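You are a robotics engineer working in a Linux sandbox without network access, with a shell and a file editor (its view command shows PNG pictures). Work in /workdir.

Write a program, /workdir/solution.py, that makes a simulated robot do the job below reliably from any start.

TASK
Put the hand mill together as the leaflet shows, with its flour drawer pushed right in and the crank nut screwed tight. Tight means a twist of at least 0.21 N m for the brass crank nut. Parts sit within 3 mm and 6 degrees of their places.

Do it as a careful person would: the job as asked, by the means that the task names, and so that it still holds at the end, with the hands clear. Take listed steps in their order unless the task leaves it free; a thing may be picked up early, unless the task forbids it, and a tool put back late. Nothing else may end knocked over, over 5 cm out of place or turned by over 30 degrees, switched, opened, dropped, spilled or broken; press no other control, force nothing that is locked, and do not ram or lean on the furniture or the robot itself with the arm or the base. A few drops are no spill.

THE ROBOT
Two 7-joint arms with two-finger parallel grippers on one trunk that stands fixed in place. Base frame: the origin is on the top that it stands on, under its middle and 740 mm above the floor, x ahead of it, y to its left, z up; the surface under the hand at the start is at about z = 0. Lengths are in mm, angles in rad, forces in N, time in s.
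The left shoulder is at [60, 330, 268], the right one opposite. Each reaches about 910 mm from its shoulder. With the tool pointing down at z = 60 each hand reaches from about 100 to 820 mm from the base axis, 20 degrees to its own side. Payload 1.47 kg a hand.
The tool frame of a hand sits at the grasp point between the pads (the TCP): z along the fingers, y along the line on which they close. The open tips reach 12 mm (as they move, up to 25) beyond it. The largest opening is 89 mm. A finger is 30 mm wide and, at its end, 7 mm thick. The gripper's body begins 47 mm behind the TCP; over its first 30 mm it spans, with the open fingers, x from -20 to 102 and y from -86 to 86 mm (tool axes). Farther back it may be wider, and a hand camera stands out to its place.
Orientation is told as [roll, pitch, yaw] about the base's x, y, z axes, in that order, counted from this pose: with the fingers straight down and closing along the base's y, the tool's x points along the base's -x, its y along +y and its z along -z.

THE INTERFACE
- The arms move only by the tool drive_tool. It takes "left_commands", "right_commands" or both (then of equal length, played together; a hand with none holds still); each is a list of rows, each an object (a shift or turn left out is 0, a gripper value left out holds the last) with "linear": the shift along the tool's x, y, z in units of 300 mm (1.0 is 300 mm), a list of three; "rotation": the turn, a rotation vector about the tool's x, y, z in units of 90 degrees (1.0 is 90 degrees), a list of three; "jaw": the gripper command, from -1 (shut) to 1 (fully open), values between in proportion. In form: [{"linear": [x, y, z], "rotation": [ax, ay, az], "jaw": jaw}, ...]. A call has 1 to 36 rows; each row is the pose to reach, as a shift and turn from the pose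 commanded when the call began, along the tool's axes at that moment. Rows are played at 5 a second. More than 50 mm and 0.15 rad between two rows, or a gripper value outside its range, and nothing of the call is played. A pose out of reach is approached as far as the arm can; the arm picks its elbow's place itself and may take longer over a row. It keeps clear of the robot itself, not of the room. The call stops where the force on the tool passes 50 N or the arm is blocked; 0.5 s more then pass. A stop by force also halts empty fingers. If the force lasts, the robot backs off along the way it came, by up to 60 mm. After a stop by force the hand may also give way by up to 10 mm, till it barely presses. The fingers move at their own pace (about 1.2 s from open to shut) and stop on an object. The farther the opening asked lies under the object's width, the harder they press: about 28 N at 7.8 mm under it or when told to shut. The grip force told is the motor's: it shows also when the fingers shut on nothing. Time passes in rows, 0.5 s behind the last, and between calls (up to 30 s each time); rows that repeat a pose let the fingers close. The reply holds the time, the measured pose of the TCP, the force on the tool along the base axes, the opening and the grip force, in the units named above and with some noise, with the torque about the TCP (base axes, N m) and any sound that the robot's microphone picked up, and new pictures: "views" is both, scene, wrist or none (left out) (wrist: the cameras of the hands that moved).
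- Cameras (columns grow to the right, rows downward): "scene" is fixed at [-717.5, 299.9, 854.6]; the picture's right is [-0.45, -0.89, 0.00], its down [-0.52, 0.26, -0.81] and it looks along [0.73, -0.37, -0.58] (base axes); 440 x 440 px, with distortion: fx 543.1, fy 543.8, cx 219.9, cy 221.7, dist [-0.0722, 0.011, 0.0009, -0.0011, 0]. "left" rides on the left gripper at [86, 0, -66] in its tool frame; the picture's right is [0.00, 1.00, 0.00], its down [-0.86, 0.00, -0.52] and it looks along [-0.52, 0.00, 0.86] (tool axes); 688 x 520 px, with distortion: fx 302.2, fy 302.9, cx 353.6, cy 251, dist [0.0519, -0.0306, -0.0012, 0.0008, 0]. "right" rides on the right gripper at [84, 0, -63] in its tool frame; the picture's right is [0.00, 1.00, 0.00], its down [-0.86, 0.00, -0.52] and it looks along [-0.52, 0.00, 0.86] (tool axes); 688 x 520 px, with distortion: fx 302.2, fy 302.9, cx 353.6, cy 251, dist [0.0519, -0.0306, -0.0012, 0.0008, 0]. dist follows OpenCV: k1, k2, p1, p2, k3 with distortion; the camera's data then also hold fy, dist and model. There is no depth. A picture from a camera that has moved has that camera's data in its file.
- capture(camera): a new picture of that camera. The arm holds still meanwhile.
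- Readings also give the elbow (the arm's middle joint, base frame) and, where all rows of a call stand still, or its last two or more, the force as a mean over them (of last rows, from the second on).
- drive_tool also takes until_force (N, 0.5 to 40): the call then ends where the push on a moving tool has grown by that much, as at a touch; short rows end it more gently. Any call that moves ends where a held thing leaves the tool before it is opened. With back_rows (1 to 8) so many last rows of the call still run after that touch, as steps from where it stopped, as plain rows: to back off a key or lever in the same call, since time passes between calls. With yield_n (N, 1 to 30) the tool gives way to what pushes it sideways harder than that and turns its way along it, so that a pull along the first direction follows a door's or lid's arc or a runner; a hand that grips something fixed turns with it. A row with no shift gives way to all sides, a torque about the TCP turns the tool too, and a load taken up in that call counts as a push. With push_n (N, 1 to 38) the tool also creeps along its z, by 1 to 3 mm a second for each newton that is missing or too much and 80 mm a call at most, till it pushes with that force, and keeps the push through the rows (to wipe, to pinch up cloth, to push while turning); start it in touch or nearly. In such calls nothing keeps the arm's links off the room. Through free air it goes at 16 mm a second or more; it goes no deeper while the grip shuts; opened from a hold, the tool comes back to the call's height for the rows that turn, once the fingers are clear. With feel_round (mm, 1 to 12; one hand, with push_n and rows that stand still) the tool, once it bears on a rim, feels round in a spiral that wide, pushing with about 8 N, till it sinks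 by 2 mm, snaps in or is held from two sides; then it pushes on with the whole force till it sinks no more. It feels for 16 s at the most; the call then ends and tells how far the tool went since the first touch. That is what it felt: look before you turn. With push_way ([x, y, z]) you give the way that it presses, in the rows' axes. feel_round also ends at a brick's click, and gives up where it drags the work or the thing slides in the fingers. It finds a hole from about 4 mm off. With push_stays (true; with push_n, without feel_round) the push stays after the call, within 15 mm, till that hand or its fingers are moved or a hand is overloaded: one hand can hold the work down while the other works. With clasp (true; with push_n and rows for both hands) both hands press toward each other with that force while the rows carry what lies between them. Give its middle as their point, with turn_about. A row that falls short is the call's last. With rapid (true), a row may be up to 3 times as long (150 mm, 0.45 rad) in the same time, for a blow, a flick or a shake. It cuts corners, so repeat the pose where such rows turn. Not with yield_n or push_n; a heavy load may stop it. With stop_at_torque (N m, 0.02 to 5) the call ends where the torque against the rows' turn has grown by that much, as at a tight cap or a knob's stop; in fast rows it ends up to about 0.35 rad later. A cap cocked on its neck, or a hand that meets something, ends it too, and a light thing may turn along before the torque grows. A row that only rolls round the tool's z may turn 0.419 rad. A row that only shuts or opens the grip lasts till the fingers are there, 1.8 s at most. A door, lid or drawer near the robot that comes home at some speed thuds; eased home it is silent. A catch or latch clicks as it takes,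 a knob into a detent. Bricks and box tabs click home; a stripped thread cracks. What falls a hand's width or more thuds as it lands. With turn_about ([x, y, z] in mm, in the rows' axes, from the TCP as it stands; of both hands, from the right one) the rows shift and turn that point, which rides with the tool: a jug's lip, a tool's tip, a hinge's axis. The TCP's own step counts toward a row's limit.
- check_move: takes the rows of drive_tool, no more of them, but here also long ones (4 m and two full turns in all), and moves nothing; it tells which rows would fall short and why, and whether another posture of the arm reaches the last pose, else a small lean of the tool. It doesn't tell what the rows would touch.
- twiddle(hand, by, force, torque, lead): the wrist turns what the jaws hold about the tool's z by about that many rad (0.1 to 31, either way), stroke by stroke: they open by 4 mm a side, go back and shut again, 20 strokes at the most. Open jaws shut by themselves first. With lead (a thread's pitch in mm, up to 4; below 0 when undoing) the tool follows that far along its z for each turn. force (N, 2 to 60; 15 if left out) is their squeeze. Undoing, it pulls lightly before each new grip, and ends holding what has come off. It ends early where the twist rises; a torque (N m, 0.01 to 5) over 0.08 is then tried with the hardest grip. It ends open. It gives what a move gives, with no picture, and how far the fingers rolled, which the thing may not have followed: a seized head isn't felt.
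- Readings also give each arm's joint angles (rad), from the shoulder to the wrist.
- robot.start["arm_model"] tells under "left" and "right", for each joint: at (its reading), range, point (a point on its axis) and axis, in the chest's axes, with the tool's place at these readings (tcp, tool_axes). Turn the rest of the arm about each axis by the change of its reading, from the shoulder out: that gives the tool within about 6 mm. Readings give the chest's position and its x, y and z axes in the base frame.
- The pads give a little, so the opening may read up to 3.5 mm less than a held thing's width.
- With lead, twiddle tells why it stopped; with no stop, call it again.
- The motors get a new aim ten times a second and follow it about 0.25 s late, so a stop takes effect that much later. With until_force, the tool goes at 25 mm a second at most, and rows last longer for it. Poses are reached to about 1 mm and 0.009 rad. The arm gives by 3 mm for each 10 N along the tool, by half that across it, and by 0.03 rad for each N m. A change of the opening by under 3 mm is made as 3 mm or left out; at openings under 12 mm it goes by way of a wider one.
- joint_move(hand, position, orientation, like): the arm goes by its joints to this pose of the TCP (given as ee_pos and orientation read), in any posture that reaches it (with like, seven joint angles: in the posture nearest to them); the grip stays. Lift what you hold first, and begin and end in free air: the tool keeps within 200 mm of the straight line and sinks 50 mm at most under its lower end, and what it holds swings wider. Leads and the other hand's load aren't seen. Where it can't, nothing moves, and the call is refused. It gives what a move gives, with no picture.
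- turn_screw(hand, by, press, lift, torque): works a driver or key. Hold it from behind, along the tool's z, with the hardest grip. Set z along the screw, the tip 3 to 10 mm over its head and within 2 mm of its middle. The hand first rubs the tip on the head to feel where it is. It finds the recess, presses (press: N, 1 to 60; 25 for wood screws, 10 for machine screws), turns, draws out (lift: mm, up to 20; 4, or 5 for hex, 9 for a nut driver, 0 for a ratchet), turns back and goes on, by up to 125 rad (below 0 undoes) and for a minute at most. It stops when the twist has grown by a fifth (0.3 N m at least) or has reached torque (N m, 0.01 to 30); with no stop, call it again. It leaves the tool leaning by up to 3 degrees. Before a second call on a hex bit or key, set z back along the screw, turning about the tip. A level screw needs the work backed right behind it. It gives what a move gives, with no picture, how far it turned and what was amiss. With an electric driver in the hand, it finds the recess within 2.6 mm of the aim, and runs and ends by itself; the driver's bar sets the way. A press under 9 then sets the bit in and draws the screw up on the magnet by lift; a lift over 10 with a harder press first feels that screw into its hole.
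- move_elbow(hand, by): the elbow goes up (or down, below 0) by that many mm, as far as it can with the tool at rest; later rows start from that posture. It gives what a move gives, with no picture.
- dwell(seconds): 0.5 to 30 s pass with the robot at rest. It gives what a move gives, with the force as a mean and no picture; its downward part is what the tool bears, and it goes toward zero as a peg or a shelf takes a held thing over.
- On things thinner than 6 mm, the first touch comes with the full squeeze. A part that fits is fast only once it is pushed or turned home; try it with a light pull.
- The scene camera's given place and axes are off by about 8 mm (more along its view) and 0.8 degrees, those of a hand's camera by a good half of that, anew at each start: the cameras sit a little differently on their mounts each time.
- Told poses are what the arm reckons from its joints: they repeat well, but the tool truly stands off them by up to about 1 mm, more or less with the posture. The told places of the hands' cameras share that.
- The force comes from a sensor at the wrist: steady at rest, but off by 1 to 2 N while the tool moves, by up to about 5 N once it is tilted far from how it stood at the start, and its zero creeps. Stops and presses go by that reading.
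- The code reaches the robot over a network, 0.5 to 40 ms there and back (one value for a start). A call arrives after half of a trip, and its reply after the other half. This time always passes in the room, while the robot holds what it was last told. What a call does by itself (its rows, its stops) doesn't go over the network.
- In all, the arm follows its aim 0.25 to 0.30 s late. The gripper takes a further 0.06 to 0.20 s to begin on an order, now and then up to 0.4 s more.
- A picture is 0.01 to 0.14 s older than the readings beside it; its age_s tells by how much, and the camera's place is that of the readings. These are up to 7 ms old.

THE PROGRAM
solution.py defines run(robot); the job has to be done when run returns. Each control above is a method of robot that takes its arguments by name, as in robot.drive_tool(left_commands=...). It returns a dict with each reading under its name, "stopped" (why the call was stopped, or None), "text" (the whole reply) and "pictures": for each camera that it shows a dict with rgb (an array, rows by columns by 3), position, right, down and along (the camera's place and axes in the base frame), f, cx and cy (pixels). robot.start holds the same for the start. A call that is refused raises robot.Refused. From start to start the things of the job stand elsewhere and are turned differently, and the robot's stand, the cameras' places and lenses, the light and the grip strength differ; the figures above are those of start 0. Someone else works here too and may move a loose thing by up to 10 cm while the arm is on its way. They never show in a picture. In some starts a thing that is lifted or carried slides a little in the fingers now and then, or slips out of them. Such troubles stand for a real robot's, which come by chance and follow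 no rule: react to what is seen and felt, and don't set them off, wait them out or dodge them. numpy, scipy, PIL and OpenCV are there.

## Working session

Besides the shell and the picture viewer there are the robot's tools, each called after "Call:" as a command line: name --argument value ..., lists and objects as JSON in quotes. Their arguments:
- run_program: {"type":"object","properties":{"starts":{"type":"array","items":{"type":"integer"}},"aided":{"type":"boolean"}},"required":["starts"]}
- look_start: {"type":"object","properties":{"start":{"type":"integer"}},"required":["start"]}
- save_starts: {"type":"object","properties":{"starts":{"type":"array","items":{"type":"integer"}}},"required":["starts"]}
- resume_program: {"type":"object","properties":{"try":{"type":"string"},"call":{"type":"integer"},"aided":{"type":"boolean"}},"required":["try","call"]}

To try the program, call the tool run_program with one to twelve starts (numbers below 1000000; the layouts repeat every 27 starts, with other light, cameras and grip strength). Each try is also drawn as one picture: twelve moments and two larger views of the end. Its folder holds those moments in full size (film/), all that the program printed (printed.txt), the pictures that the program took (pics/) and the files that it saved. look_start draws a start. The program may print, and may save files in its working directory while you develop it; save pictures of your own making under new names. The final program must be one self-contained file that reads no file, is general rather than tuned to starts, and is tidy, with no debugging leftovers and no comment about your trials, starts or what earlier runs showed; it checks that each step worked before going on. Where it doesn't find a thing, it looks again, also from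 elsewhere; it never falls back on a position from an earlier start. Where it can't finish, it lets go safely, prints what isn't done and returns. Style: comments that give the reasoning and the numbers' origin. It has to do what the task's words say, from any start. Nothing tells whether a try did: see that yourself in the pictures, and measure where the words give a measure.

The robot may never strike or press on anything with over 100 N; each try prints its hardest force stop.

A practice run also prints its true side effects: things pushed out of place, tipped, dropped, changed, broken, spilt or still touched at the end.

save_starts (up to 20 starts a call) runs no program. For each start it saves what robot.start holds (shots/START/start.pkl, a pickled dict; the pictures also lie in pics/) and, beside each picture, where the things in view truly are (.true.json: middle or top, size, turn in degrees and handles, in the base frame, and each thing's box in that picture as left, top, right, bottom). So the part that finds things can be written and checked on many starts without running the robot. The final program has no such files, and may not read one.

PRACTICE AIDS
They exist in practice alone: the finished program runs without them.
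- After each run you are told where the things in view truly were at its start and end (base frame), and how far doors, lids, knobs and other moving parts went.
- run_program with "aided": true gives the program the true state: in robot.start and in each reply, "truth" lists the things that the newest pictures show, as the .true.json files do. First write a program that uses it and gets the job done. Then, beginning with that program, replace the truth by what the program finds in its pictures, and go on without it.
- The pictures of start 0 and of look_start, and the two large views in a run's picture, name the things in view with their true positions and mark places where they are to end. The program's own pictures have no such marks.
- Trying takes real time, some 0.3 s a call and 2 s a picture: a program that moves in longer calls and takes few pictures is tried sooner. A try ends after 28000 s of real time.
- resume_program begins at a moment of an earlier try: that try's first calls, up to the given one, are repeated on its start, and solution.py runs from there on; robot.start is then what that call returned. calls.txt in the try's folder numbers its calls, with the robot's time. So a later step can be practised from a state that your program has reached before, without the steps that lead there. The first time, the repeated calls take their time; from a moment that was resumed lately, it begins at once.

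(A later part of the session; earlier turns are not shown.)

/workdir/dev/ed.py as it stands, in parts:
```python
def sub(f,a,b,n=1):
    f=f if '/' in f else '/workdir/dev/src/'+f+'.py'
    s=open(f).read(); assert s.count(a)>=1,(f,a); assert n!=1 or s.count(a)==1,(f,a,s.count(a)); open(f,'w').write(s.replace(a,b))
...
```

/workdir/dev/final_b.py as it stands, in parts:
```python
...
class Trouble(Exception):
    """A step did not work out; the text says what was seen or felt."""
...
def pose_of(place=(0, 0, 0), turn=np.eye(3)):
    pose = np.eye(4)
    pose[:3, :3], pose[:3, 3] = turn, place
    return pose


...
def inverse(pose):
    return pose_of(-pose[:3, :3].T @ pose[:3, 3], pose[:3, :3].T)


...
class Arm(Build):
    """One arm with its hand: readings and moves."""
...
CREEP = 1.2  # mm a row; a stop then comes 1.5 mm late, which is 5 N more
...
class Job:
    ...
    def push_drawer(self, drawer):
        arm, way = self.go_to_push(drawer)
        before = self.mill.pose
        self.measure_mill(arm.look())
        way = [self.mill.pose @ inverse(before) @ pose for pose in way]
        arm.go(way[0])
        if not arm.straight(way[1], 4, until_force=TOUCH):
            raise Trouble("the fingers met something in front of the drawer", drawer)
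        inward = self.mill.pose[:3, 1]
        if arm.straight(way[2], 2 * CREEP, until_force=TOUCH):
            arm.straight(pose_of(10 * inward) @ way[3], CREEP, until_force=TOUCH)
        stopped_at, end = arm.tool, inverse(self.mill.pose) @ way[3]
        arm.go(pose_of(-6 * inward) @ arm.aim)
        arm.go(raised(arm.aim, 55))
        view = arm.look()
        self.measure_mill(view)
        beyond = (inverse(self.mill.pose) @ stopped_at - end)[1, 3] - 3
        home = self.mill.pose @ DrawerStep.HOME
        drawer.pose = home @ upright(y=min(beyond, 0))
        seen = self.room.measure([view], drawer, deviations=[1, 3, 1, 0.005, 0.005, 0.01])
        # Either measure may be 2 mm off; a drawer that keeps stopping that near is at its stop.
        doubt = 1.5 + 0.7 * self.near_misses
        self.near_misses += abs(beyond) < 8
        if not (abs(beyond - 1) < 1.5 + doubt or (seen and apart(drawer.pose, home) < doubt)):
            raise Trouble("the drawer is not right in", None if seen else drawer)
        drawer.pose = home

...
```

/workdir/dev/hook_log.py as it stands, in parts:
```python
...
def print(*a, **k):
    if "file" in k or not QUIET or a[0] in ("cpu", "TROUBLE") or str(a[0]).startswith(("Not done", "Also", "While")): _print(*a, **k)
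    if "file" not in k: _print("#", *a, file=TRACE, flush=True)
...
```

```bash
cd /workdir && cat dev/build.sh && ls dev | head -80 && sed -n 2835,2936p solution.py
```

```text
#!/bin/bash
# build.sh [hook files...]
cd /workdir; cat dev/src/*.py > solution.py
for h in "$@"; do cat dev/hook_$h.py >> solution.py; done
python3 -m py_compile solution.py && wc -l solution.py
build.sh
bundle.pkl
bundle.py
col.npy
common.py
data.py
ddata.py
e.py
e1.py
e2.py
e3.py
e4.py
ed.py
evid.py
final_a.py
final_b.py
hlib.py
hook_aid.py
hook_bias.py
hook_body.py
hook_drag.py
hook_drop.py
hook_first.py
hook_inject.py
hook_legs.py
hook_log.py
hook_meet.py
hook_over.py
hook_survey.py
hook_undo.py
inj.sh
k0.py
kin0.py
lay.py
lay.txt
lay0.png
lay1.png
lg.py
mont.py
nod.py
over.sh
p0.txt
p1.txt
pic.py
plot.py
rect.py
scenes0.png
scenes1.png
scenes2.png
sim.py
sim2.py
slips.py
sph.py
sph2.py
src
src_t
src_v1
src_v10
src_v11
src_v12
src_v13
src_v14
src_v15
src_v16
src_v17
src_v2
src_v3
src_v4
src_v5
src_v6
src_v7
src_v8
src_v9
t_24.py
t_8.py
t_a.py
t_aim.py
t_b.py
t_body.py
t_cal.py
        return min(options, key=first)[1:]

    def finish_nut(self):
        arm, self.over_nut, stop = self.plan_screwing()
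        self.room.make_way_for(arm)
        arm.hold = ON_NUT
        arm.grip(ON_NUT.opening)
        self.run_nut_down(arm)
        self.tighten(arm, stop)
        self.look_at_nut(arm, arm.q[6])
        self.turn_crank_to(arm, yaw_of(self.mill.pose), 0.05)

    # --- When things go wrong ----------------------------------------------------------------

    def from_axis(self, thing):
        return np.linalg.norm((carried(thing.pose, thing.middle) - self.mill.pose[:3, 3])[:2])

    def check_top(self):
        """A part that falls on the mill may knock off the one that was fitted last, or pull it out
        when it is lifted; that step is then to do again. The drawer cannot be hit, and the shaft
        holds all that it goes through."""
        step, self.top_in_doubt = STEPS[STEPS.index(self.left[0]) - 1], False
        if step not in STEPS[1:6]:
            return
        views = self.room.look_from(self.mill.pose[:2, 3])
        self.room.check(views, self.mill)
        part = self.things[step.name] = self.mill.give_back()
        if (self.room.sightings(views, part)
                and not self.room.measure(views, part, deviations=[1, 1, 1, 0.01, 0.01, 0.05])):
            self.left.insert(0, step)
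            raise Trouble(f"the {part.name} is no longer on its seat", part)
        self.take_in(part)

    def drag_clear(self, thing):
        """For a part that has rolled up against something, so that no finger fits in between."""
        plan = carried(thing.pose, outline_points(thing.solids))[:, 2].min() < 20 and self.planner.drag(thing)
        if not plan:
            return
        _, arm, posture, (above, on_top, end) = plan
        self.room.make_way_for(arm)
        arm.hold = None
        arm.grip(0)
        arm.travel(posture)
        arm.go(raised(on_top, 10), 10)
        if not arm.straight(raised(on_top, -6), CREEP, until_force=3):
            arm.press(between(arm.aim, raised(end, arm.aim[2, 3] - end[2, 3]), 2, 1), 5)
        arm.go(raised(arm.aim, 60), 6)
        arm.grip(OPEN)

    def find_perched(self, thing, views):
        """Looks for a part over its seat, and straight under where it was last known to be."""
        step, last, options = self.left[0], thing.pose, [(0, None)]
        # The shaft stands only in a hole. Its top alone is too small a mark, so its sides count too.
        thing.fallen, least, play = (True, FOUND, 1) if thing is self.shaft else (False, 0.6, 3)
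        seat = self.way_in(step)[-1]
        perches = [(seat, min(last[2, 3], step.entry))] if thing.name == step.name and apart(seat, last) < 200 else []
        perches.append((self.things["holder"].pose @ IN_HOLDER, 0) if thing is self.shaft
                       else (raised(last, -10), last[2, 3]))
        for perch, highest in perches:
            for z in np.arange(perch[2, 3], max(highest, perch[2, 3]) + 10, 10):
                thing.pose = upright(*perch[:2, 3], z, yaw_of(last))
                searches = [moves(play + 1, play + 1, 6, step=2)] + [moves(yaw=0.8)] * bool(thing.symmetry)
                share = z > 5 and self.room.measure(views, thing, searches, [play, play] + PERCHED[2:], least=least)
                options.append((share, thing.pose))
        share, pose = max(options, key=first)
        thing.pose, thing.fallen = pose if share else last, False
        if share and thing is self.shaft and pose[2, 3] < 50:
            thing.pose = self.things["holder"].pose @ IN_HOLDER
        return share and not thing.on_table

    def recover(self, lost):
        """Backs off, and finds out anew where the lost things are, and all that is near the hand."""
        room, arm = self.room, self.room.last_arm
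        mill_moved = self.mill in lost
        near_mill = [thing for thing in room.standing() if thing in lost and not thing.on_table
                     and self.from_axis(thing) < 150]
        if not arm.load and arm.hold:
            arm.grip(max(arm.opening, arm.hold.release))
        arm.rise(150)
        views = room.look_round(arm)
        aloft = [thing for thing in room.standing() if not (thing.on_table or thing.fallen)]
        # What rests on the mill or in the holder goes where that goes.
        hosts = {thing: self.host_of(thing) for thing in aloft if thing not in lost}
        places = {thing: inverse(host.pose) @ thing.pose for thing, host in hosts.items()}
        missing = [thing for thing in room.standing(aloft) if thing in lost]
        missing += [thing for thing in room.standing(aloft + missing)
                    if apart(thing.pose, arm.tool) < 400 and room.sightings(views, thing)
                    and not room.check(views, thing)]
        all_views = room.find(missing, views, [thing.pose[:2, 3] for thing in missing[:2]])
        for thing in aloft:
            if thing in hosts:
                thing.pose = hosts[thing].pose @ places[thing]
            elif not self.find_perched(thing, all_views):
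                thing.fallen = True
                room.find([thing], views, [thing.pose[:2, 3]])
        lost.clear()
        self.top_in_doubt |= any(thing.fallen or thing.on_table for thing in near_mill)
        for arm in room.arms:
            if arm.load and (arm.load.fallen or arm.load is not self.shaft) and not mill_moved:
                # Another grasp may do better.
                self.put_down(arm, self.spots_for(arm.load))
```

```bash
cd /workdir && python3 -c "
from PIL import Image
import glob,json
fs=sorted(glob.glob('runs/063_start260/pics/*.png'))
fs=[f for f in fs if 45<=int(f.split('/')[-1][:3])<=88]
print(fs)
W=Image.new('RGB',(688*3,520*2))
for i,f in enumerate(fs[:6]):
    W.paste(Image.open(f),(688*(i%3),520*(i//3)))
W.save('dev/m260.png')
"; sed -n 1,20p runs/063_start260/calls.txt | tr '\n' ';'; sed -n 70,110p runs/063_start260/calls.txt | tr '\n' ';'
```

```text
['runs/063_start260/pics/047_right.png', 'runs/063_start260/pics/060_right.png', 'runs/063_start260/pics/069_right.png', 'runs/063_start260/pics/073_right.png', 'runs/063_start260/pics/075_right.png', 'runs/063_start260/pics/077_right.png', 'runs/063_start260/pics/080_right.png', 'runs/063_start260/pics/082_right.png', 'runs/063_start260/pics/086_right.png', 'runs/063_start260/pics/088_right.png']
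1 1.4 s joint_move;2 2.9 s joint_move;3 2.9 s capture;4 5.4 s joint_move;5 5.4 s capture;6 7.9 s joint_move;7 7.9 s capture;8 10.4 s joint_move;9 10.4 s capture;10 10.5 s capture;11 13.0 s joint_move;12 13.0 s capture;13 15.5 s joint_move;14 15.5 s capture;15 18.0 s joint_move;16 18.0 s capture;17 44.9 s joint_move;18 47.7 s joint_move;19 49.2 s joint_move;20 50.7 s joint_move;70 159.1 s capture;71 161.6 s joint_move;72 161.6 s capture;73 164.1 s joint_move;74 164.1 s capture;75 170.9 s joint_move;76 173.3 s joint_move;77 173.3 s capture;78 176.6 s joint_move;79 176.6 s capture;80 179.1 s joint_move;81 179.1 s capture;82 181.6 s joint_move;83 181.6 s capture;84 186.4 s joint_move;85 188.1 s joint_move;86 188.1 s capture;87 190.6 s joint_move;88 190.6 s capture;89 193.1 s joint_move;90 193.1 s capture;91 195.6 s joint_move;92 195.6 s capture;93 200.7 s joint_move;94 200.7 s capture;95 203.2 s joint_move;96 203.2 s capture;97 205.7 s joint_move;98 205.7 s capture;99 208.2 s joint_move;100 208.2 s capture;101 213.9 s joint_move;102 213.9 s capture;103 216.4 s joint_move;104 216.4 s capture;105 219.0 s joint_move;106 219.0 s capture;107 221.5 s joint_move;108 221.5 s capture;109 227.7 s joint_move;110 230.1 s joint_move;
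```

View /workdir/dev/m260.png

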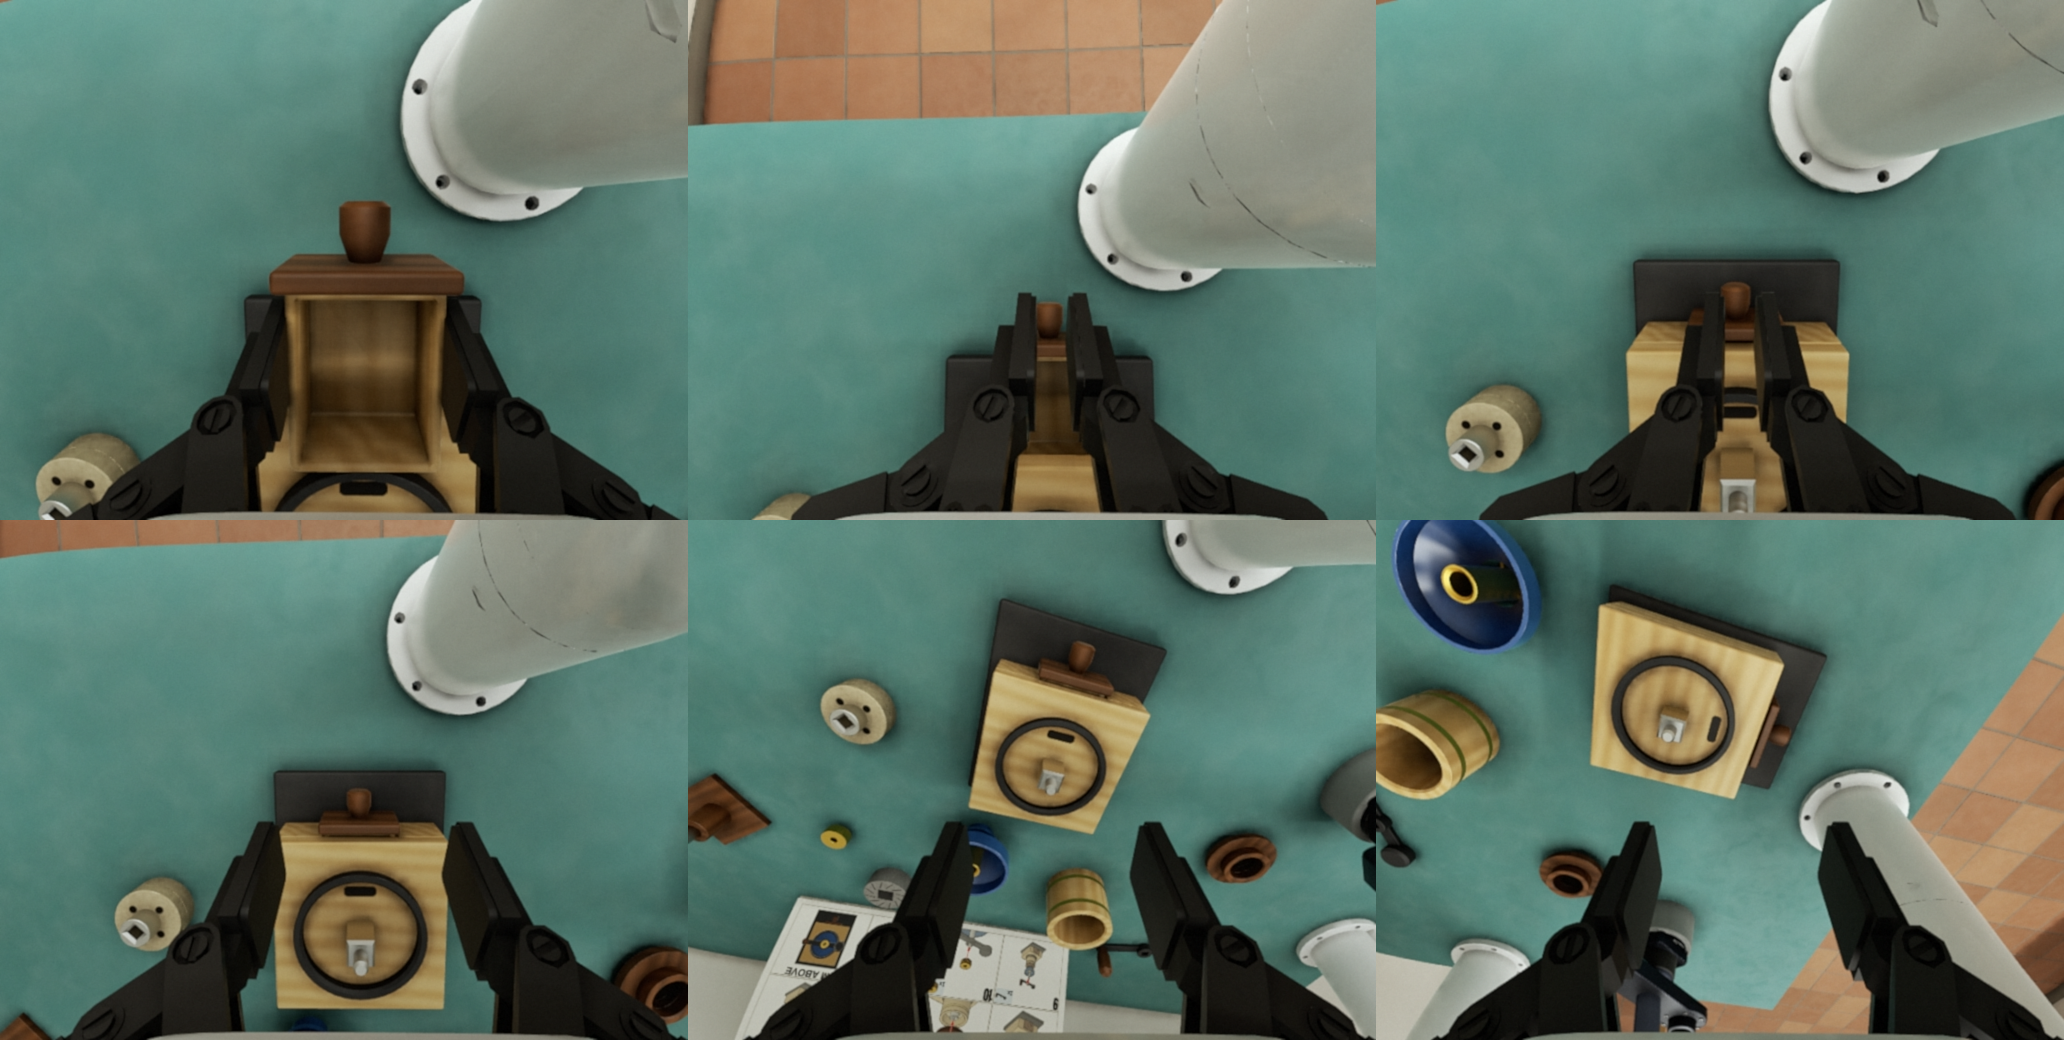

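```bash
cd /workdir && cat dev/hook_log.py | head -70; echo ----; cat dev/hook_first.py; echo ---; cat dev/e.py | head -20; cat dev/ed.py; grep -n "def straight" -A32 solution.py
```

```text
# ======================= dev hooks (not in the final program) =======================
import pickle as _pickle, sys as _sys, time as _time, traceback as _tb
np.set_printoptions(suppress=True, precision=2, linewidth=160)
LOG = []
TRUTH = {}
class _Robot:
    def __init__(self, robot):
        self._r = robot; self.start = robot.start; self.Refused = robot.Refused; self.n = 0; self.pics = 0
        self._note(robot.start)
    def _note(self, reply):
        for t in reply.get("truth") or []: TRUTH[t["name"]] = t
    def __getattr__(self, name):
        def f(**k):
            self.n += 1
            try:
                r = getattr(self._r, name)(**k)
            except self.Refused as e:
                print(f"  [{self.n}] {name} REFUSED {e}"); raise
            self._note(r)
            self.last = r
            return r
        return f
TRACE = open("trace.txt", "w")
_call = Arm.call
def _call2(self, control, aim, **k):
    try:
        return _call(self, control, aim, **k)
    finally:
        r = self.robot.last
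        opts = {a: b for a, b in k.items() if not a.endswith("commands") and a not in ("hand", "position", "orientation", "like")}
        rows = k.get(self.name + "_commands", [])
        off = six_of(inverse(aim) @ self.tool)
        known = ("text", "truth", "pictures", "arm_model", "t", "stopped")
        extra = {a: b for a, b in r.items() if not a.startswith(("left_", "right_", "chest", "stopped ", "left joints", "right joints")) and a not in known}
        stop = (r.get("stopped") or "").replace("the force on the tool changed by as much as was asked; the commanded pose now lies on the row's line, as far along as the tool got", "touch")
        fr = _sys._getframe(1); chain = []
        while fr and len(chain) < 4 and fr.f_code.co_name != "run":
            chain.append(fr.f_code.co_name); fr = fr.f_back
        print(self.robot.n, f"t={r.get('t')}", self.name[0], "<".join(chain), len(rows), opts or "", "aim", aim[:3, 3].round(1), "off", off[:3].round(1), (off[3:] * 1000).round(), "F", self.force, "M", self.moment, "w", self.opening, stop, extra or "", file=TRACE, flush=True)
        if "push_n" in k or control == "twiddle": print("   TEXT", " | ".join(l for l in r["text"].splitlines() if not l.startswith(("left_", "right_", "chest", "truth")))[:900], file=TRACE, flush=True)
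Arm.call = _call2
_print = print
def print(*a, **k):
    if "file" in k or not QUIET or a[0] in ("cpu", "TROUBLE") or str(a[0]).startswith(("Not done", "Also", "While")): _print(*a, **k)
    if "file" not in k: _print("#", *a, file=TRACE, flush=True)
QUIET = True
_look = Arm.look
def _look2(self):
    r = self.robot.capture(camera=self.name); pic = r["pictures"][self.name]
    self.robot.pics += 1
    fr = _sys._getframe(1)
    LOG.append(dict(call=self.robot.n, arm=self.name, where=fr.f_code.co_name, line=fr.f_lineno, pic={k: v for k, v in pic.items() if k != "rgb"}, png=cv2.imencode(".png", np.asarray(pic["rgb"], np.uint8))[1] if SAVE_PICS else None,
                    truth=r.get("truth"), all_truth=dict(TRUTH), q={a.name: a.q for a in self.room.arms}, opening={a.name: a.opening for a in self.room.arms}, tool=self.tool, camera=self.camera,
                    mount=self.mount.copy(), poses={n: t.pose for n, t in self.room.things.items()}, load=self.load and (self.load.name, self.load.in_hand)))
    return self.view_of(pic)
Arm.look = _look2
SAVE_PICS = False
_measure = Room.measure
def _measure2(self, views, thing, *a, **k):
    before = thing.pose, thing.in_hand
    share = _measure(self, views, thing, *a, **k)
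    who = _sys._getframe(1).f_code.co_name
    if who not in ("locate", "find_perched", "locate_fallen"):
        d = six_of(thing.in_hand @ inverse(before[1]) if thing.held else inverse(before[0]) @ thing.pose)
        print("  m", who, thing.name, round(float(share), 2), d[:3].round(1), d[3:].round(2))
    return share
Room.measure = _measure2
def _truth_err(thing):
----
_persist = Job.persist
def _persist2(self, step):
    if step.name != "drawer": raise Trouble("enough")
    _persist(self, step)
Job.persist = _persist2
---
from ed import *
sub('40_move','''        cost, tested = length + length ** 2 / 3000 + 60, set()
''','''        # To reach a high or tipped-up tool, joint_move may take a posture of its own and swing wide.
        places, axes = self.arm.frames(nodes)
        tilts = np.arccos(-axes[:, 6, 2, 2].clip(-1, 1))
        daring = 5 * (places[:, 6, 2] - 440).clip(0) + 1000 * (tilts - tilts[:2].max() - 0.4).clip(0)
        cost, tested = length + length ** 2 / 3000 + 60 + daring + daring[:, None], set()
''')
def sub(f,a,b,n=1):
    f=f if '/' in f else '/workdir/dev/src/'+f+'.py'
    s=open(f).read(); assert s.count(a)>=1,(f,a); assert n!=1 or s.count(a)==1,(f,a,s.count(a)); open(f,'w').write(s.replace(a,b))
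def cut(f,a,b,new):
    """replace from a up to (not including) b"""
    f=f if '/' in f else '/workdir/dev/src/'+f+'.py'
    s=open(f).read(); assert s.count(a)==1,(f,a,s.count(a)); i=s.index(a); j=s.index(b,i+1) if b else len(s); open(f,'w').write(s[:i]+new+s[j:])
1367:    def straight(self, goal, step=25, **options):
1368-        """Goes straight to a pose at step mm a row. Tells whether it got there unstopped."""
1369-        poses = between(self.aim, goal, step, 0.12)
1370-        for rows in (poses[begin:begin + 36] for begin in range(0, len(poses), 36)):
1371-            if self.play(rows, **options)["stopped"]:
1372-                return False
1373-            if not is_near(self.tool, rows[-1], 12, 0.15):
1374-                raise Trouble(f"the {self.name} arm could not follow its way")
1375-        return True
1376-
1377-    def go(self, goal, step=25):
1378-        """A straight move through free air."""
1379-        if not self.straight(goal, step):
1380-            raise Trouble(f"the {self.name} hand was held up on its way")
1381-
1382-    def grip(self, opening):
1383-        aim = self.aim
1384-        self.play([aim], opening)
1385-        self.aim = aim
1386-
1387-    def view_of(self, picture):
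1388-        # A picture comes without readings, but with the place of its camera.
1389-        tool = told_pose(picture) @ inverse(self.camera)
1390-        return View(picture, tool, self.mount, self.room.robot_spheres())
1391-
1392-    def look(self):
1393-        return self.view_of(self.robot.capture(camera=self.name)["pictures"][self.name])
1394-
1395-    def clearance(self):
1396-        """For the arm as it is now. A load may slide on the way, so it also counts as hanging lower."""
1397-        hangs = [upright(z=sag) @ self.load.in_hand for sag in (0, 15)] if self.load else []
1398-        load = [solid for pose in hangs for solid in placed(pose, self.load.solids)]
1399-        return Clearance(self, self.opening, load)
```

```bash
cd /workdir && cat > dev/e.py <<'EOF'
from ed import *
sub('60_job','''            raise Trouble("the drawer is not right in", None if seen else drawer)
''','''            # Deep in the slot the fingers may hide the drawer; but they have just felt it there.
            raise Trouble("the drawer is not right in", None if seen or -20 < beyond < 0 else drawer)
''')
EOF
cd dev && python3 e.py && cd .. && cat > dev/hook_push.py <<'EOF'

_pd = Job.push_drawer
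def _pd2(self, drawer):
    try:
        _pd(self, drawer)
    except Trouble:
        tb = _sys.exc_info()[2].tb_next.tb_frame.f_locals
        print("While: beyond", tb.get("beyond"), "seen", tb.get("seen"), "drawer", (inverse(self.mill.pose) @ drawer.pose)[:3, 3], "way", [(inverse(self.mill.pose) @ p)[:3, 2:].T.round(2).tolist() for p in tb.get("way", [])])
        raise
Job.push_drawer = _pd2
EOF
dev/build.sh log push first
```

```text
3167 solution.py
```

Call:
run_program --starts '[260,240]' --aided true

```text
start 260: the program ran to its end; ended at 145 s after 75 calls; force stops 0; side effects: none; picture: runs/064_start260/film.png
truly, at the start (base frame, mm): hand mill base middle [268.0, -250.0, 49.0], turned -46.0 degrees; flour drawer middle [203.0, -93.0, 20.0], turned -96.0 degrees; grey bed stone middle [591.0, -158.0, 12.0], turned 41.0 degrees; beige runner stone middle [424.0, -361.0, 20.0], turned -93.0 degrees; stone casing middle [372.0, -9.0, 33.0], turned 36.0 degrees; mill cover middle [155.0, 36.0, 14.0], turned -143.0 degrees; blue hopper middle [430.0, -166.0, 30.0], turned 106.0 degrees; drive shaft middle [675.0, -360.0, 80.0], turned -6.0 degrees; mill crank middle [347.0, 181.0, 23.0], turned -33.0 degrees; brass crank nut middle [577.0, -262.0, 9.0], turned -180.0 degrees; mill leaflet middle [654.0, 12.0, 133.0], turned -46.0 degrees
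truly, at the end (base frame, mm): hand mill base middle [268.0, -250.0, 49.0], turned -46.0 degrees; flour drawer middle [246.0, -271.0, 35.0], turned -46.0 degrees; grey bed stone middle [591.0, -158.0, 12.0], turned 41.0 degrees; beige runner stone middle [424.0, -361.0, 20.0], turned -93.0 degrees; stone casing middle [372.0, -9.0, 33.0], turned 36.0 degrees; mill cover middle [155.0, 36.0, 14.0], turned -143.0 degrees; blue hopper middle [430.0, -166.0, 30.0], turned 106.0 degrees; drive shaft middle [675.0, -360.0, 80.0], turned -6.0 degrees; mill crank middle [347.0, 181.0, 23.0], turned -33.0 degrees; brass crank nut middle [577.0, -262.0, 9.0], turned -180.0 degrees
While fitting the drawer: the fingers did not get round the drawer.
TROUBLE ->  drawer [109. -71.   0.] err [ 0. -0.  0.] tilt 0/0 call 37
Not done: bed stone, runner stone, casing, cover, hopper, shaft, crank, nut (enough).
cpu 24 calls 75 pics 18 MB 493

start 240: the program ran to its end; ended at 118 s after 62 calls; force stops 0; side effects: none; picture: runs/064_start240/film.png
truly, at the start (base frame, mm): hand mill base middle [429.0, -153.0, 49.0], turned 79.0 degrees; flour drawer middle [210.0, -76.0, 20.0], turned -128.0 degrees; grey bed stone middle [444.0, -475.0, 12.0], turned 137.0 degrees; beige runner stone middle [272.0, -349.0, 20.0], turned 152.0 degrees; stone casing middle [335.0, 24.0, 33.0], turned -155.0 degrees; mill cover middle [122.0, 154.0, 14.0], turned -123.0 degrees; blue hopper middle [652.0, -243.0, 30.0], turned 44.0 degrees; drive shaft middle [718.0, -339.0, 80.0], turned -68.0 degrees; mill crank middle [294.0, 175.0, 23.0], turned 28.0 degrees; brass crank nut middle [514.0, -299.0, 9.0], turned -86.0 degrees; mill leaflet middle [619.0, 44.0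, 133.0], turned -45.0 degrees
truly, at the end (base frame, mm): hand mill base middle [429.0, -153.0, 49.0], turned 79.0 degrees; flour drawer middle [458.0, -158.0, 35.0], turned 79.0 degrees; grey bed stone middle [444.0, -475.0, 12.0], turned 137.0 degrees; beige runner stone middle [272.0, -349.0, 20.0], turned 152.0 degrees; stone casing middle [335.0, 24.0, 33.0], turned -155.0 degrees; mill cover middle [122.0, 154.0, 14.0], turned -123.0 degrees; blue hopper middle [652.0, -243.0, 30.0], turned 44.0 degrees; mill crank middle [294.0, 175.0, 23.0], turned 28.0 degrees; brass crank nut middle [514.0, -299.0, 9.0], turned -86.0 degrees
Not done: bed stone, runner stone, casing, cover, hopper, shaft, crank, nut (enough).
cpu 21 calls 62 pics 13 MB 472
```

```bash
cd /workdir && cp dev/final_b.py solution.py && for s in 260 240; do echo == $s; grep -n "push_drawer\|go_to_push" runs/064_start$s/trace.txt | cut -c1-260; done
```

```text
== 260
70:61 t=119.2 r play<grip<go_to_push<push_drawer 1  aim [ 211.9 -303.7  123.1] off [0.5 0.3 0.6] [ 4. -5.  2.] F [0.7 0.4 0.6] M [-0.03  0.1  -0.02] w 12.3  
71:62 t=120.3 r leg<<genexpr><try_travel<go_to_push 0  aim [ 180.1 -334.   130.6] off [ 0.3 -0.1  0.4] [ 1. -3. -2.] F [ 0.5  1.  -0.3] M [-0.13  0.09  0.01] w 12.3  
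73:64 t=121.1 r play<straight<go<push_drawer 1  aim [ 179.4 -334.3  130.3] off [ 0.  -0.2 -0.1] [ 1. -1. -2.] F [ 0.3 -0.1  0.6] M [ 0.04  0.03 -0.04] w 12.3  
74:65 t=124.7 r play<straight<push_drawer<_pd2 14 {'until_force': 5.0} aim [ 179.5 -334.3   75.3] off [-0.1  0.  -0.1] [ 1. -1. -2.] F [0.5 0.2 0.2] M [-0.01  0.06 -0.03] w 12.3  
75:66 t=129.1 r play<straight<push_drawer<_pd2 19 {'until_force': 5.0} aim [ 211.9 -303.6   74.3] off [0.  0.1 0.1] [-1.  5. -4.] F [0.  0.  0.6] M [-0.04  0.05  0.  ] w 12.3  
76:67 t=132.2 r play<straight<push_drawer<_pd2 16 {'until_force': 5.0} aim [ 225.7 -290.5   74.4] off [6.6 0.4 3. ] [ 1. -2. -1.] F [-0.3 -0.6  1. ] M [-0.03  0.07 -0.01] w 12.3 stopped in row 13 (right hand): touch 
77:68 t=132.9 r play<straight<go<push_drawer 1  aim [ 215.7 -299.3   74.2] off [ 0.4 -0.4 -0.2] [-0. -2.  0.] F [0.5 0.4 0.2] M [-0.05  0.08 -0.01] w 12.3  
78:69 t=134.1 r play<straight<go<push_drawer 3  aim [ 215.7 -299.3  129.2] off [-0.  -0.4 -1. ] [ 3. -3. -2.] F [1.  0.4 0.6] M [-0.04  0.12 -0.03] w 12.3  
80:#   m push_drawer drawer 0.0 [0. 0. 0.] [0. 0. 0.]
== 240
48:44 t=84.6 l play<grip<go_to_push<push_drawer 1  aim [ 515.9 -167.9  104.9] off [-0.1  0.2  0.4] [1. 6. 5.] F [ 0.   0.1 -0.4] M [-0.02  0.02  0.  ] w 12.5  
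49:45 t=85.5 l leg<<genexpr><try_travel<go_to_push 0  aim [ 558.  -176.4  127.6] off [-0.3  0.1  0.3] [-2. -2.  1.] F [-0.2  0.   0. ] M [ 0.   -0.03 -0.01] w 12.5  
51:47 t=86.4 l play<straight<go<push_drawer 1  aim [ 557.8 -176.1  127.3] off [ 0.2  0.4 -0.3] [-2. -1.  0.] F [-0.3  0.3  0.1] M [-0.04 -0.03 -0.02] w 12.5  
52:48 t=89.8 l play<straight<push_drawer<_pd2 14 {'until_force': 5.0} aim [ 557.8 -176.1   72.3] off [-0.   0.  -0.2] [-2. -1.  0.] F [-0.1  0.   0.1] M [ 0.   -0.01  0.  ] w 12.5  
53:49 t=94.5 l play<straight<push_drawer<_pd2 21 {'until_force': 5.0} aim [ 508.6 -166.7   72.3] off [ 0.5 -0.3 -0.3] [-2. -1.  0.] F [ 0.   0.  -0.2] M [-0.02 -0.02  0.01] w 12.5  
54:50 t=97.7 l play<straight<push_drawer<_pd2 16 {'until_force': 5.0} aim [ 489.9 -163.2   72.3] off [ 8.  -0.7  0.9] [-3.  3. -2.] F [0.9 0.  0.4] M [-0.04 -0.03  0.  ] w 12.5 stopped in row 13 (left hand): touch 
55:51 t=98.4 l play<straight<go<push_drawer 1  aim [ 503.8 -165.1   73. ] off [-0.8  0.9  1. ] [0. 0. 0.] F [ 0.   0.  -0.1] M [-0.01  0.02  0.01] w 12.5  
56:52 t=99.8 l play<straight<go<push_drawer 3  aim [ 503.8 -165.1  128. ] off [ 0.   0.9 -0.2] [0. 0. 0.] F [0.2 0.1 0. ] M [-0.02  0.04 -0.01] w 12.5  
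58:#   m push_drawer drawer 0.54 [-0.4  0.4 -0.1] [ 0. -0. -0.]
```

```bash
cd /workdir && cat > dev/e.py <<'EOF'
from ed import *
sub('60_job','''            # Deep in the slot the fingers may hide the drawer; but they have just felt it there.
            raise Trouble("the drawer is not right in", None if seen or -20 < beyond < 0 else drawer)
''','''            # With over half of its 70 mm in the slot it may not be seen; but it has just been felt there.
            raise Trouble("the drawer is not right in", None if seen or -35 < beyond < 0 else drawer)
''')
EOF
cd dev && python3 e.py && cd .. && dev/build.sh && cp solution.py dev/final_c.py && diff dev/final_b.py dev/final_c.py; cat > dev/hook_short.py <<'EOF'

_st = Arm.straight
_SHORT = []
def _st2(self, goal, step=25, **k):
    if _sys._getframe(1).f_code.co_name == "push_drawer" and step == CREEP and not _SHORT:
        _SHORT.append(1)
        d = goal[:3, 3] - self.aim[:3, 3]
        goal = pose_of(d / np.linalg.norm(d) * 8) @ self.aim
    return _st(self, goal, step, **k)
Arm.straight = _st2
EOF
dev/build.sh log push short first
```

```text
3030 solution.py
2665c2665,2666
<             raise Trouble("the drawer is not right in", None if seen else drawer)
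---
>             # With over half of its 70 mm in the slot it may not be seen; but it has just been felt there.
>             raise Trouble("the drawer is not right in", None if seen or -35 < beyond < 0 else drawer)
3177 solution.py
```

Call:
run_program --starts '[260]' --aided true

```text
start 260: the program ran to its end; ended at 155 s after 86 calls; force stops 0; side effects: none; picture: runs/065_start260/film.png
truly, at the start (base frame, mm): hand mill base middle [268.0, -250.0, 49.0], turned -46.0 degrees; flour drawer middle [203.0, -93.0, 20.0], turned -96.0 degrees; grey bed stone middle [591.0, -158.0, 12.0], turned 41.0 degrees; beige runner stone middle [424.0, -361.0, 20.0], turned -93.0 degrees; stone casing middle [372.0, -9.0, 33.0], turned 36.0 degrees; mill cover middle [155.0, 36.0, 14.0], turned -143.0 degrees; blue hopper middle [430.0, -166.0, 30.0], turned 106.0 degrees; drive shaft middle [675.0, -360.0, 80.0], turned -6.0 degrees; mill crank middle [347.0, 181.0, 23.0], turned -33.0 degrees; brass crank nut middle [577.0, -262.0, 9.0], turned -180.0 degrees; mill leaflet middle [654.0, 12.0, 133.0], turned -46.0 degrees
truly, at the end (base frame, mm): hand mill base middle [268.0, -250.0, 49.0], turned -46.0 degrees; flour drawer middle [247.0, -271.0, 35.0], turned -46.0 degrees; grey bed stone middle [591.0, -158.0, 12.0], turned 41.0 degrees; beige runner stone middle [424.0, -361.0, 20.0], turned -93.0 degrees; stone casing middle [372.0, -9.0, 33.0], turned 36.0 degrees; mill cover middle [155.0, 36.0, 14.0], turned -143.0 degrees; blue hopper middle [430.0, -166.0, 30.0], turned 106.0 degrees; drive shaft middle [675.0, -360.0, 80.0], turned -6.0 degrees; mill crank middle [347.0, 181.0, 23.0], turned -33.0 degrees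; brass crank nut middle [577.0, -262.0, 9.0], turned -180.0 degrees
While: beyond -18.338530531210566 seen 0.0 drawer [  0.   -88.54  15.  ] way [[[0.0, -0.56, -0.83], [-0.11, -141.73, 131.3]], [[0.0, -0.56, -0.83], [-0.13, -141.73, 76.3]], [[-0.0, -0.39, -0.92], [-0.15, -96.55, 75.29]], [[-0.0, -0.39, -0.92], [-0.16, -87.55, 75.29]]]
While fitting the drawer: the drawer is not right in.
While: beyond -7.571985276753068 seen 0.0 drawer [  0.   -77.77  15.  ] way [[[-0.0, -0.39, -0.92], [-0.17, -109.46, 130.31]], [[-0.0, -0.39, -0.92], [-0.18, -109.46, 75.31]], [[-0.0, -0.39, -0.92], [-0.17, -97.12, 75.31]], [[-0.0, -0.39, -0.92], [-0.17, -88.12, 75.31]]]
While fitting the drawer: the drawer is not right in.
Not done: bed stone, runner stone, casing, cover, hopper, shaft, crank, nut (enough).
cpu 26 calls 86 pics 19 MB 479
```

```bash
cd /workdir && cp dev/final_c.py solution.py && grep -n "push_drawer\|go_to_push\|While" runs/065_start260/trace.txt | cut -c1-240; python3 -c "
from PIL import Image
import glob
W=Image.new('RGB',(688*3,520*2))
for i,s in enumerate((265,270,275,280,285)):
    f=sorted(g for g in glob.glob(f'runs/063_start{s}/pics/*.png') if 'scene' not in g)[-1]
    W.paste(Image.open(f),(688*(i%3),520*(i//3)))
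W.save('dev/m063.png')
"
```

```text
48:43 t=89.6 r play<grip<go_to_push<push_drawer 1  aim [ 211.5 -304.3  109.4] off [-0.4  0.8  0.5] [ 2. -2.  5.] F [0.3 0.6 0.3] M [-0.08  0.04  0.  ] w 12.0  
49:44 t=90.7 r leg<<genexpr><try_travel<go_to_push 0  aim [ 179.9 -334.4  130.8] off [ 0.   0.2 -0. ] [ 1. -1.  2.] F [1.  0.3 0.2] M [-0.04  0.14 -0.05] w 12.0  
52:47 t=95.1 r play<straight<_st2<push_drawer 14 {'until_force': 5.0} aim [ 180.4 -334.3   75.7] off [ 0.1  0.3 -0.5] [0. 3. 3.] F [0.5 0.4 0.4] M [-0.02  0.05 -0.01] w 12.0  
53:48 t=99.2 r play<straight<_st2<push_drawer 19 {'until_force': 5.0} aim [ 213.1 -303.1   74.7] off [ 6.5 -0.3  2.2] [ 1. 28.  3.] F [0.1 0.3 0.5] M [-0.02  0.01  0.  ] w 12.0 stopped in row 18 (right hand): touch 
57:#   m push_drawer drawer 0.0 [0. 0. 0.] [0. 0. 0.]
58:# While: beyond -18.338530531210566 seen 0.0 drawer [  0.   -88.54  15.  ] way [[[0.0, -0.56, -0.83], [-0.11, -141.73, 131.3]], [[0.0, -0.56, -0.83], [-0.13, -141.73, 76.3]], [[-0.0, -0.39, -0.92], [-0.15, -96.55, 75.29]], [[-0.0, -0.39,
59:# While fitting the drawer: the drawer is not right in.
65:55 t=106.9 r play<grip<go_to_push<push_drawer 1  aim [ 204.  -312.1  175.2] off [1.3 0.  1.3] [-3. -7. -4.] F [0.4 0.5 0.3] M [-0.06  0.07  0.  ] w 12.0  
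66:56 t=107.8 r leg<<genexpr><try_travel<go_to_push 0  aim [ 203.4 -312.2  130. ] off [ 0.3  0.1 -0.1] [4. 5. 1.] F [0.2 0.3 0.6] M [-0.02  0.03  0.  ] w 12.0  
69:59 t=111.9 r play<straight<_st2<push_drawer 14 {'until_force': 5.0} aim [ 203.6 -311.9   74.5] off [-0.  -0.1  0.2] [2. 3. 1.] F [0.7 0.3 0.7] M [-0.02  0.08 -0.02] w 12.0  
70:60 t=113.6 r play<straight<_st2<push_drawer 6 {'until_force': 5.0} aim [ 212.5 -303.4   74.5] off [0.1 0.3 0.1] [4. 3. 1.] F [ 0.2 -0.1  0.4] M [-0.02  0.07 -0.02] w 12.0  
71:61 t=115.4 r play<straight<_st2<push_drawer 7 {'until_force': 5.0} aim [ 218.3 -297.9   74.5] off [3.2 0.  1.4] [4. 3. 1.] F [0.4 0.2 0.3] M [-0.02  0.06 -0.02] w 12.0 stopped in row 6 (right hand): touch 
75:#   m push_drawer drawer 0.0 [0. 0. 0.] [0. 0. 0.]
76:# While: beyond -7.571985276753068 seen 0.0 drawer [  0.   -77.77  15.  ] way [[[-0.0, -0.39, -0.92], [-0.17, -109.46, 130.31]], [[-0.0, -0.39, -0.92], [-0.18, -109.46, 75.31]], [[-0.0, -0.39, -0.92], [-0.17, -97.12, 75.31]], [[-0.0, -0.
77:# While fitting the drawer: the drawer is not right in.
83:68 t=123.1 r play<grip<go_to_push<push_drawer 1  aim [ 211.5 -304.4  174.5] off [ 0.  -0.1  0.7] [-2. -1.  0.] F [0.5 0.3 0. ] M [-0.04  0.08 -0.02] w 12.0  
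86:71 t=130.9 r leg<<genexpr><try_travel<go_to_push 0  aim [ 211.5 -304.7  130. ] off [-0.5  0.2  0.4] [ 3. -3. -2.] F [0.8 0.2 0.1] M [-0.02  0.12 -0.04] w 12.0  
89:74 t=135.0 r play<straight<_st2<push_drawer 14 {'until_force': 5.0} aim [ 211.4 -304.3   74.7] off [ 0.1  0.3 -0.3] [3. 1. 1.] F [0.6 0.1 0.4] M [ 0.    0.08 -0.02] w 12.0  
90:75 t=135.8 r play<straight<_st2<push_drawer 1 {'until_force': 5.0} aim [ 212.6 -303.3   74.7] off [ 0.7 -0.4  0.2] [3. 1. 1.] F [0.6 0.  0.4] M [ 0.02  0.08 -0.03] w 12.0  
91:76 t=138.9 r play<straight<_st2<push_drawer 16 {'until_force': 5.0} aim [ 226.3 -290.1   74.7] off [7.3 0.1 2.9] [2. 6. 1.] F [ 0.  -1.1  0.7] M [-0.03  0.1  -0.03] w 12.0 stopped in row 13 (right hand): touch 
95:#   m push_drawer drawer 0.0 [0. 0. 0.] [0. 0. 0.]
```

View /workdir/dev/m063.png

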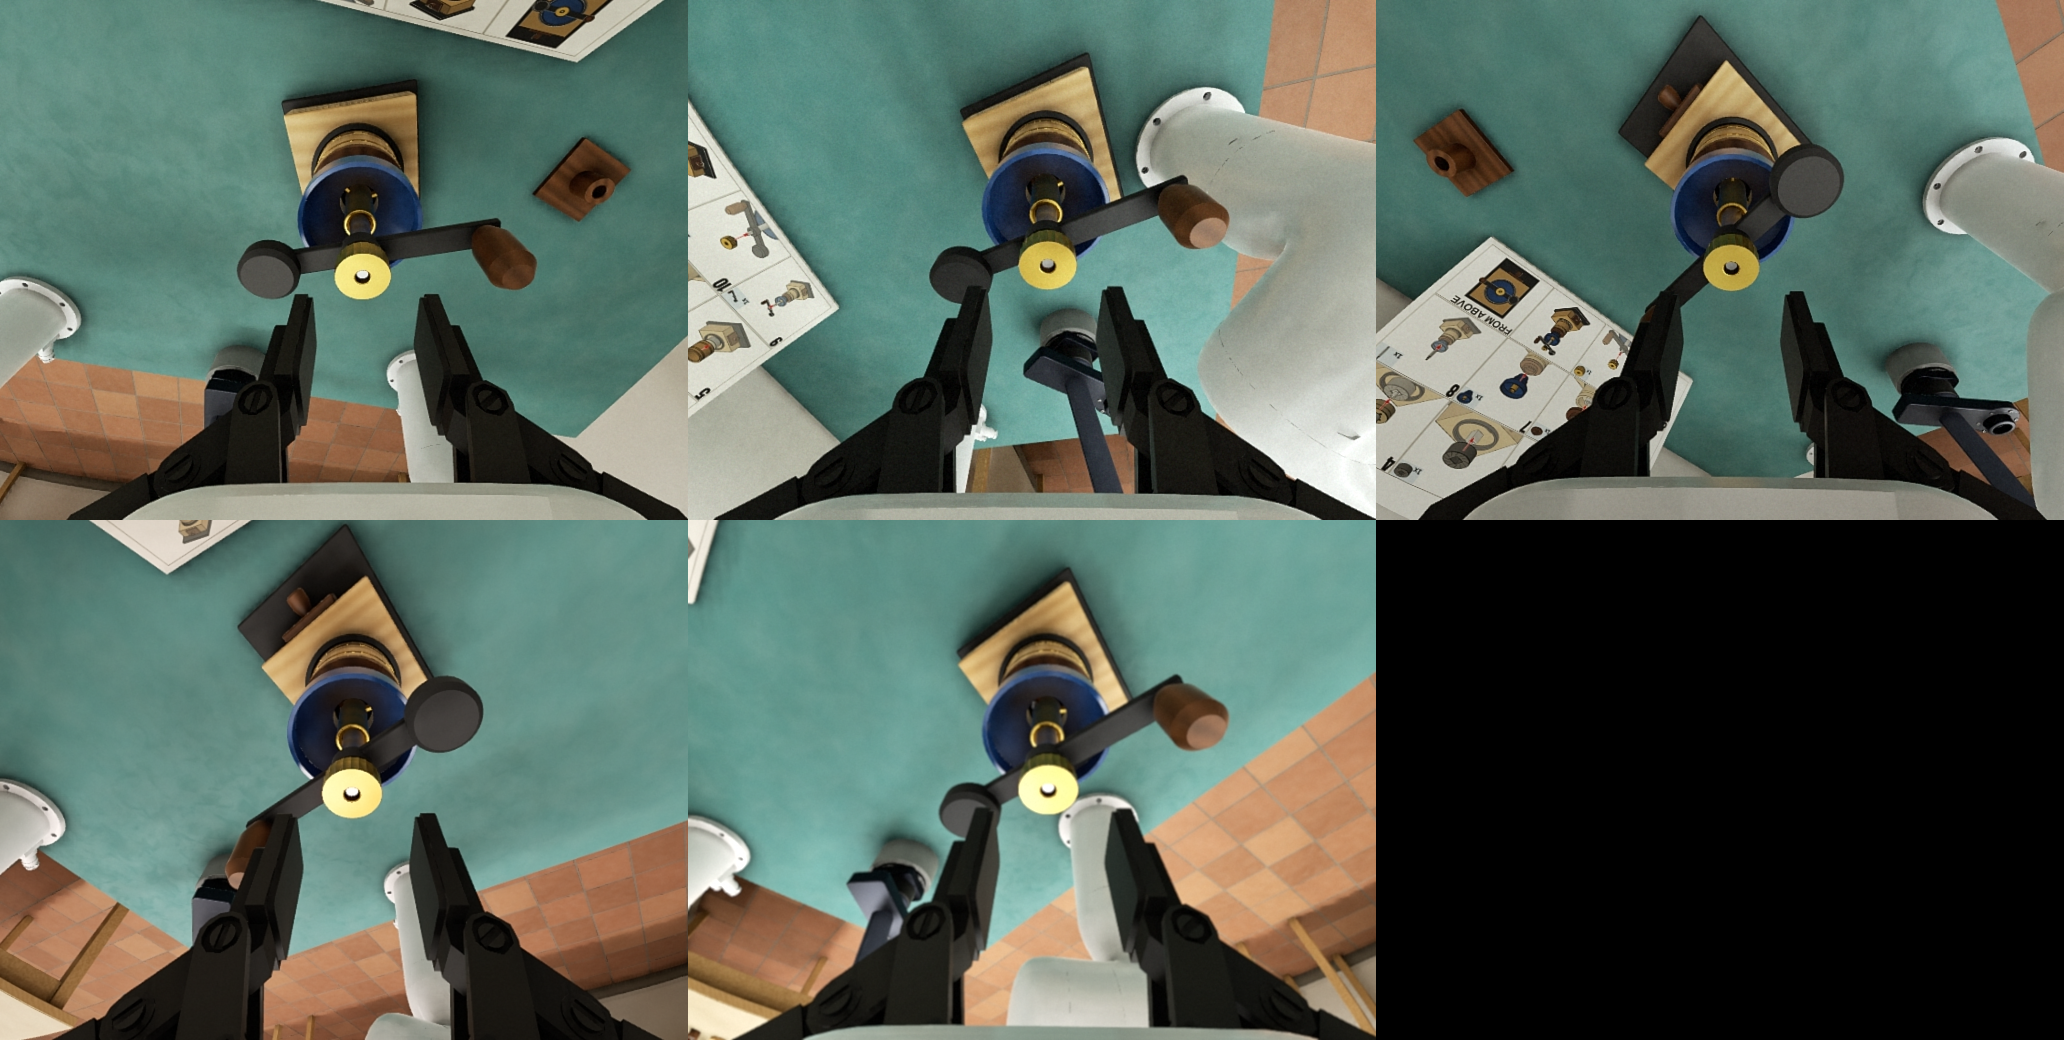

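```bash
cd /workdir && cmp solution.py dev/final_c.py && echo clean && grep -c "dev hooks" solution.py; awk 'length>120' solution.py | wc -l
```

```text
clean
0
0
```

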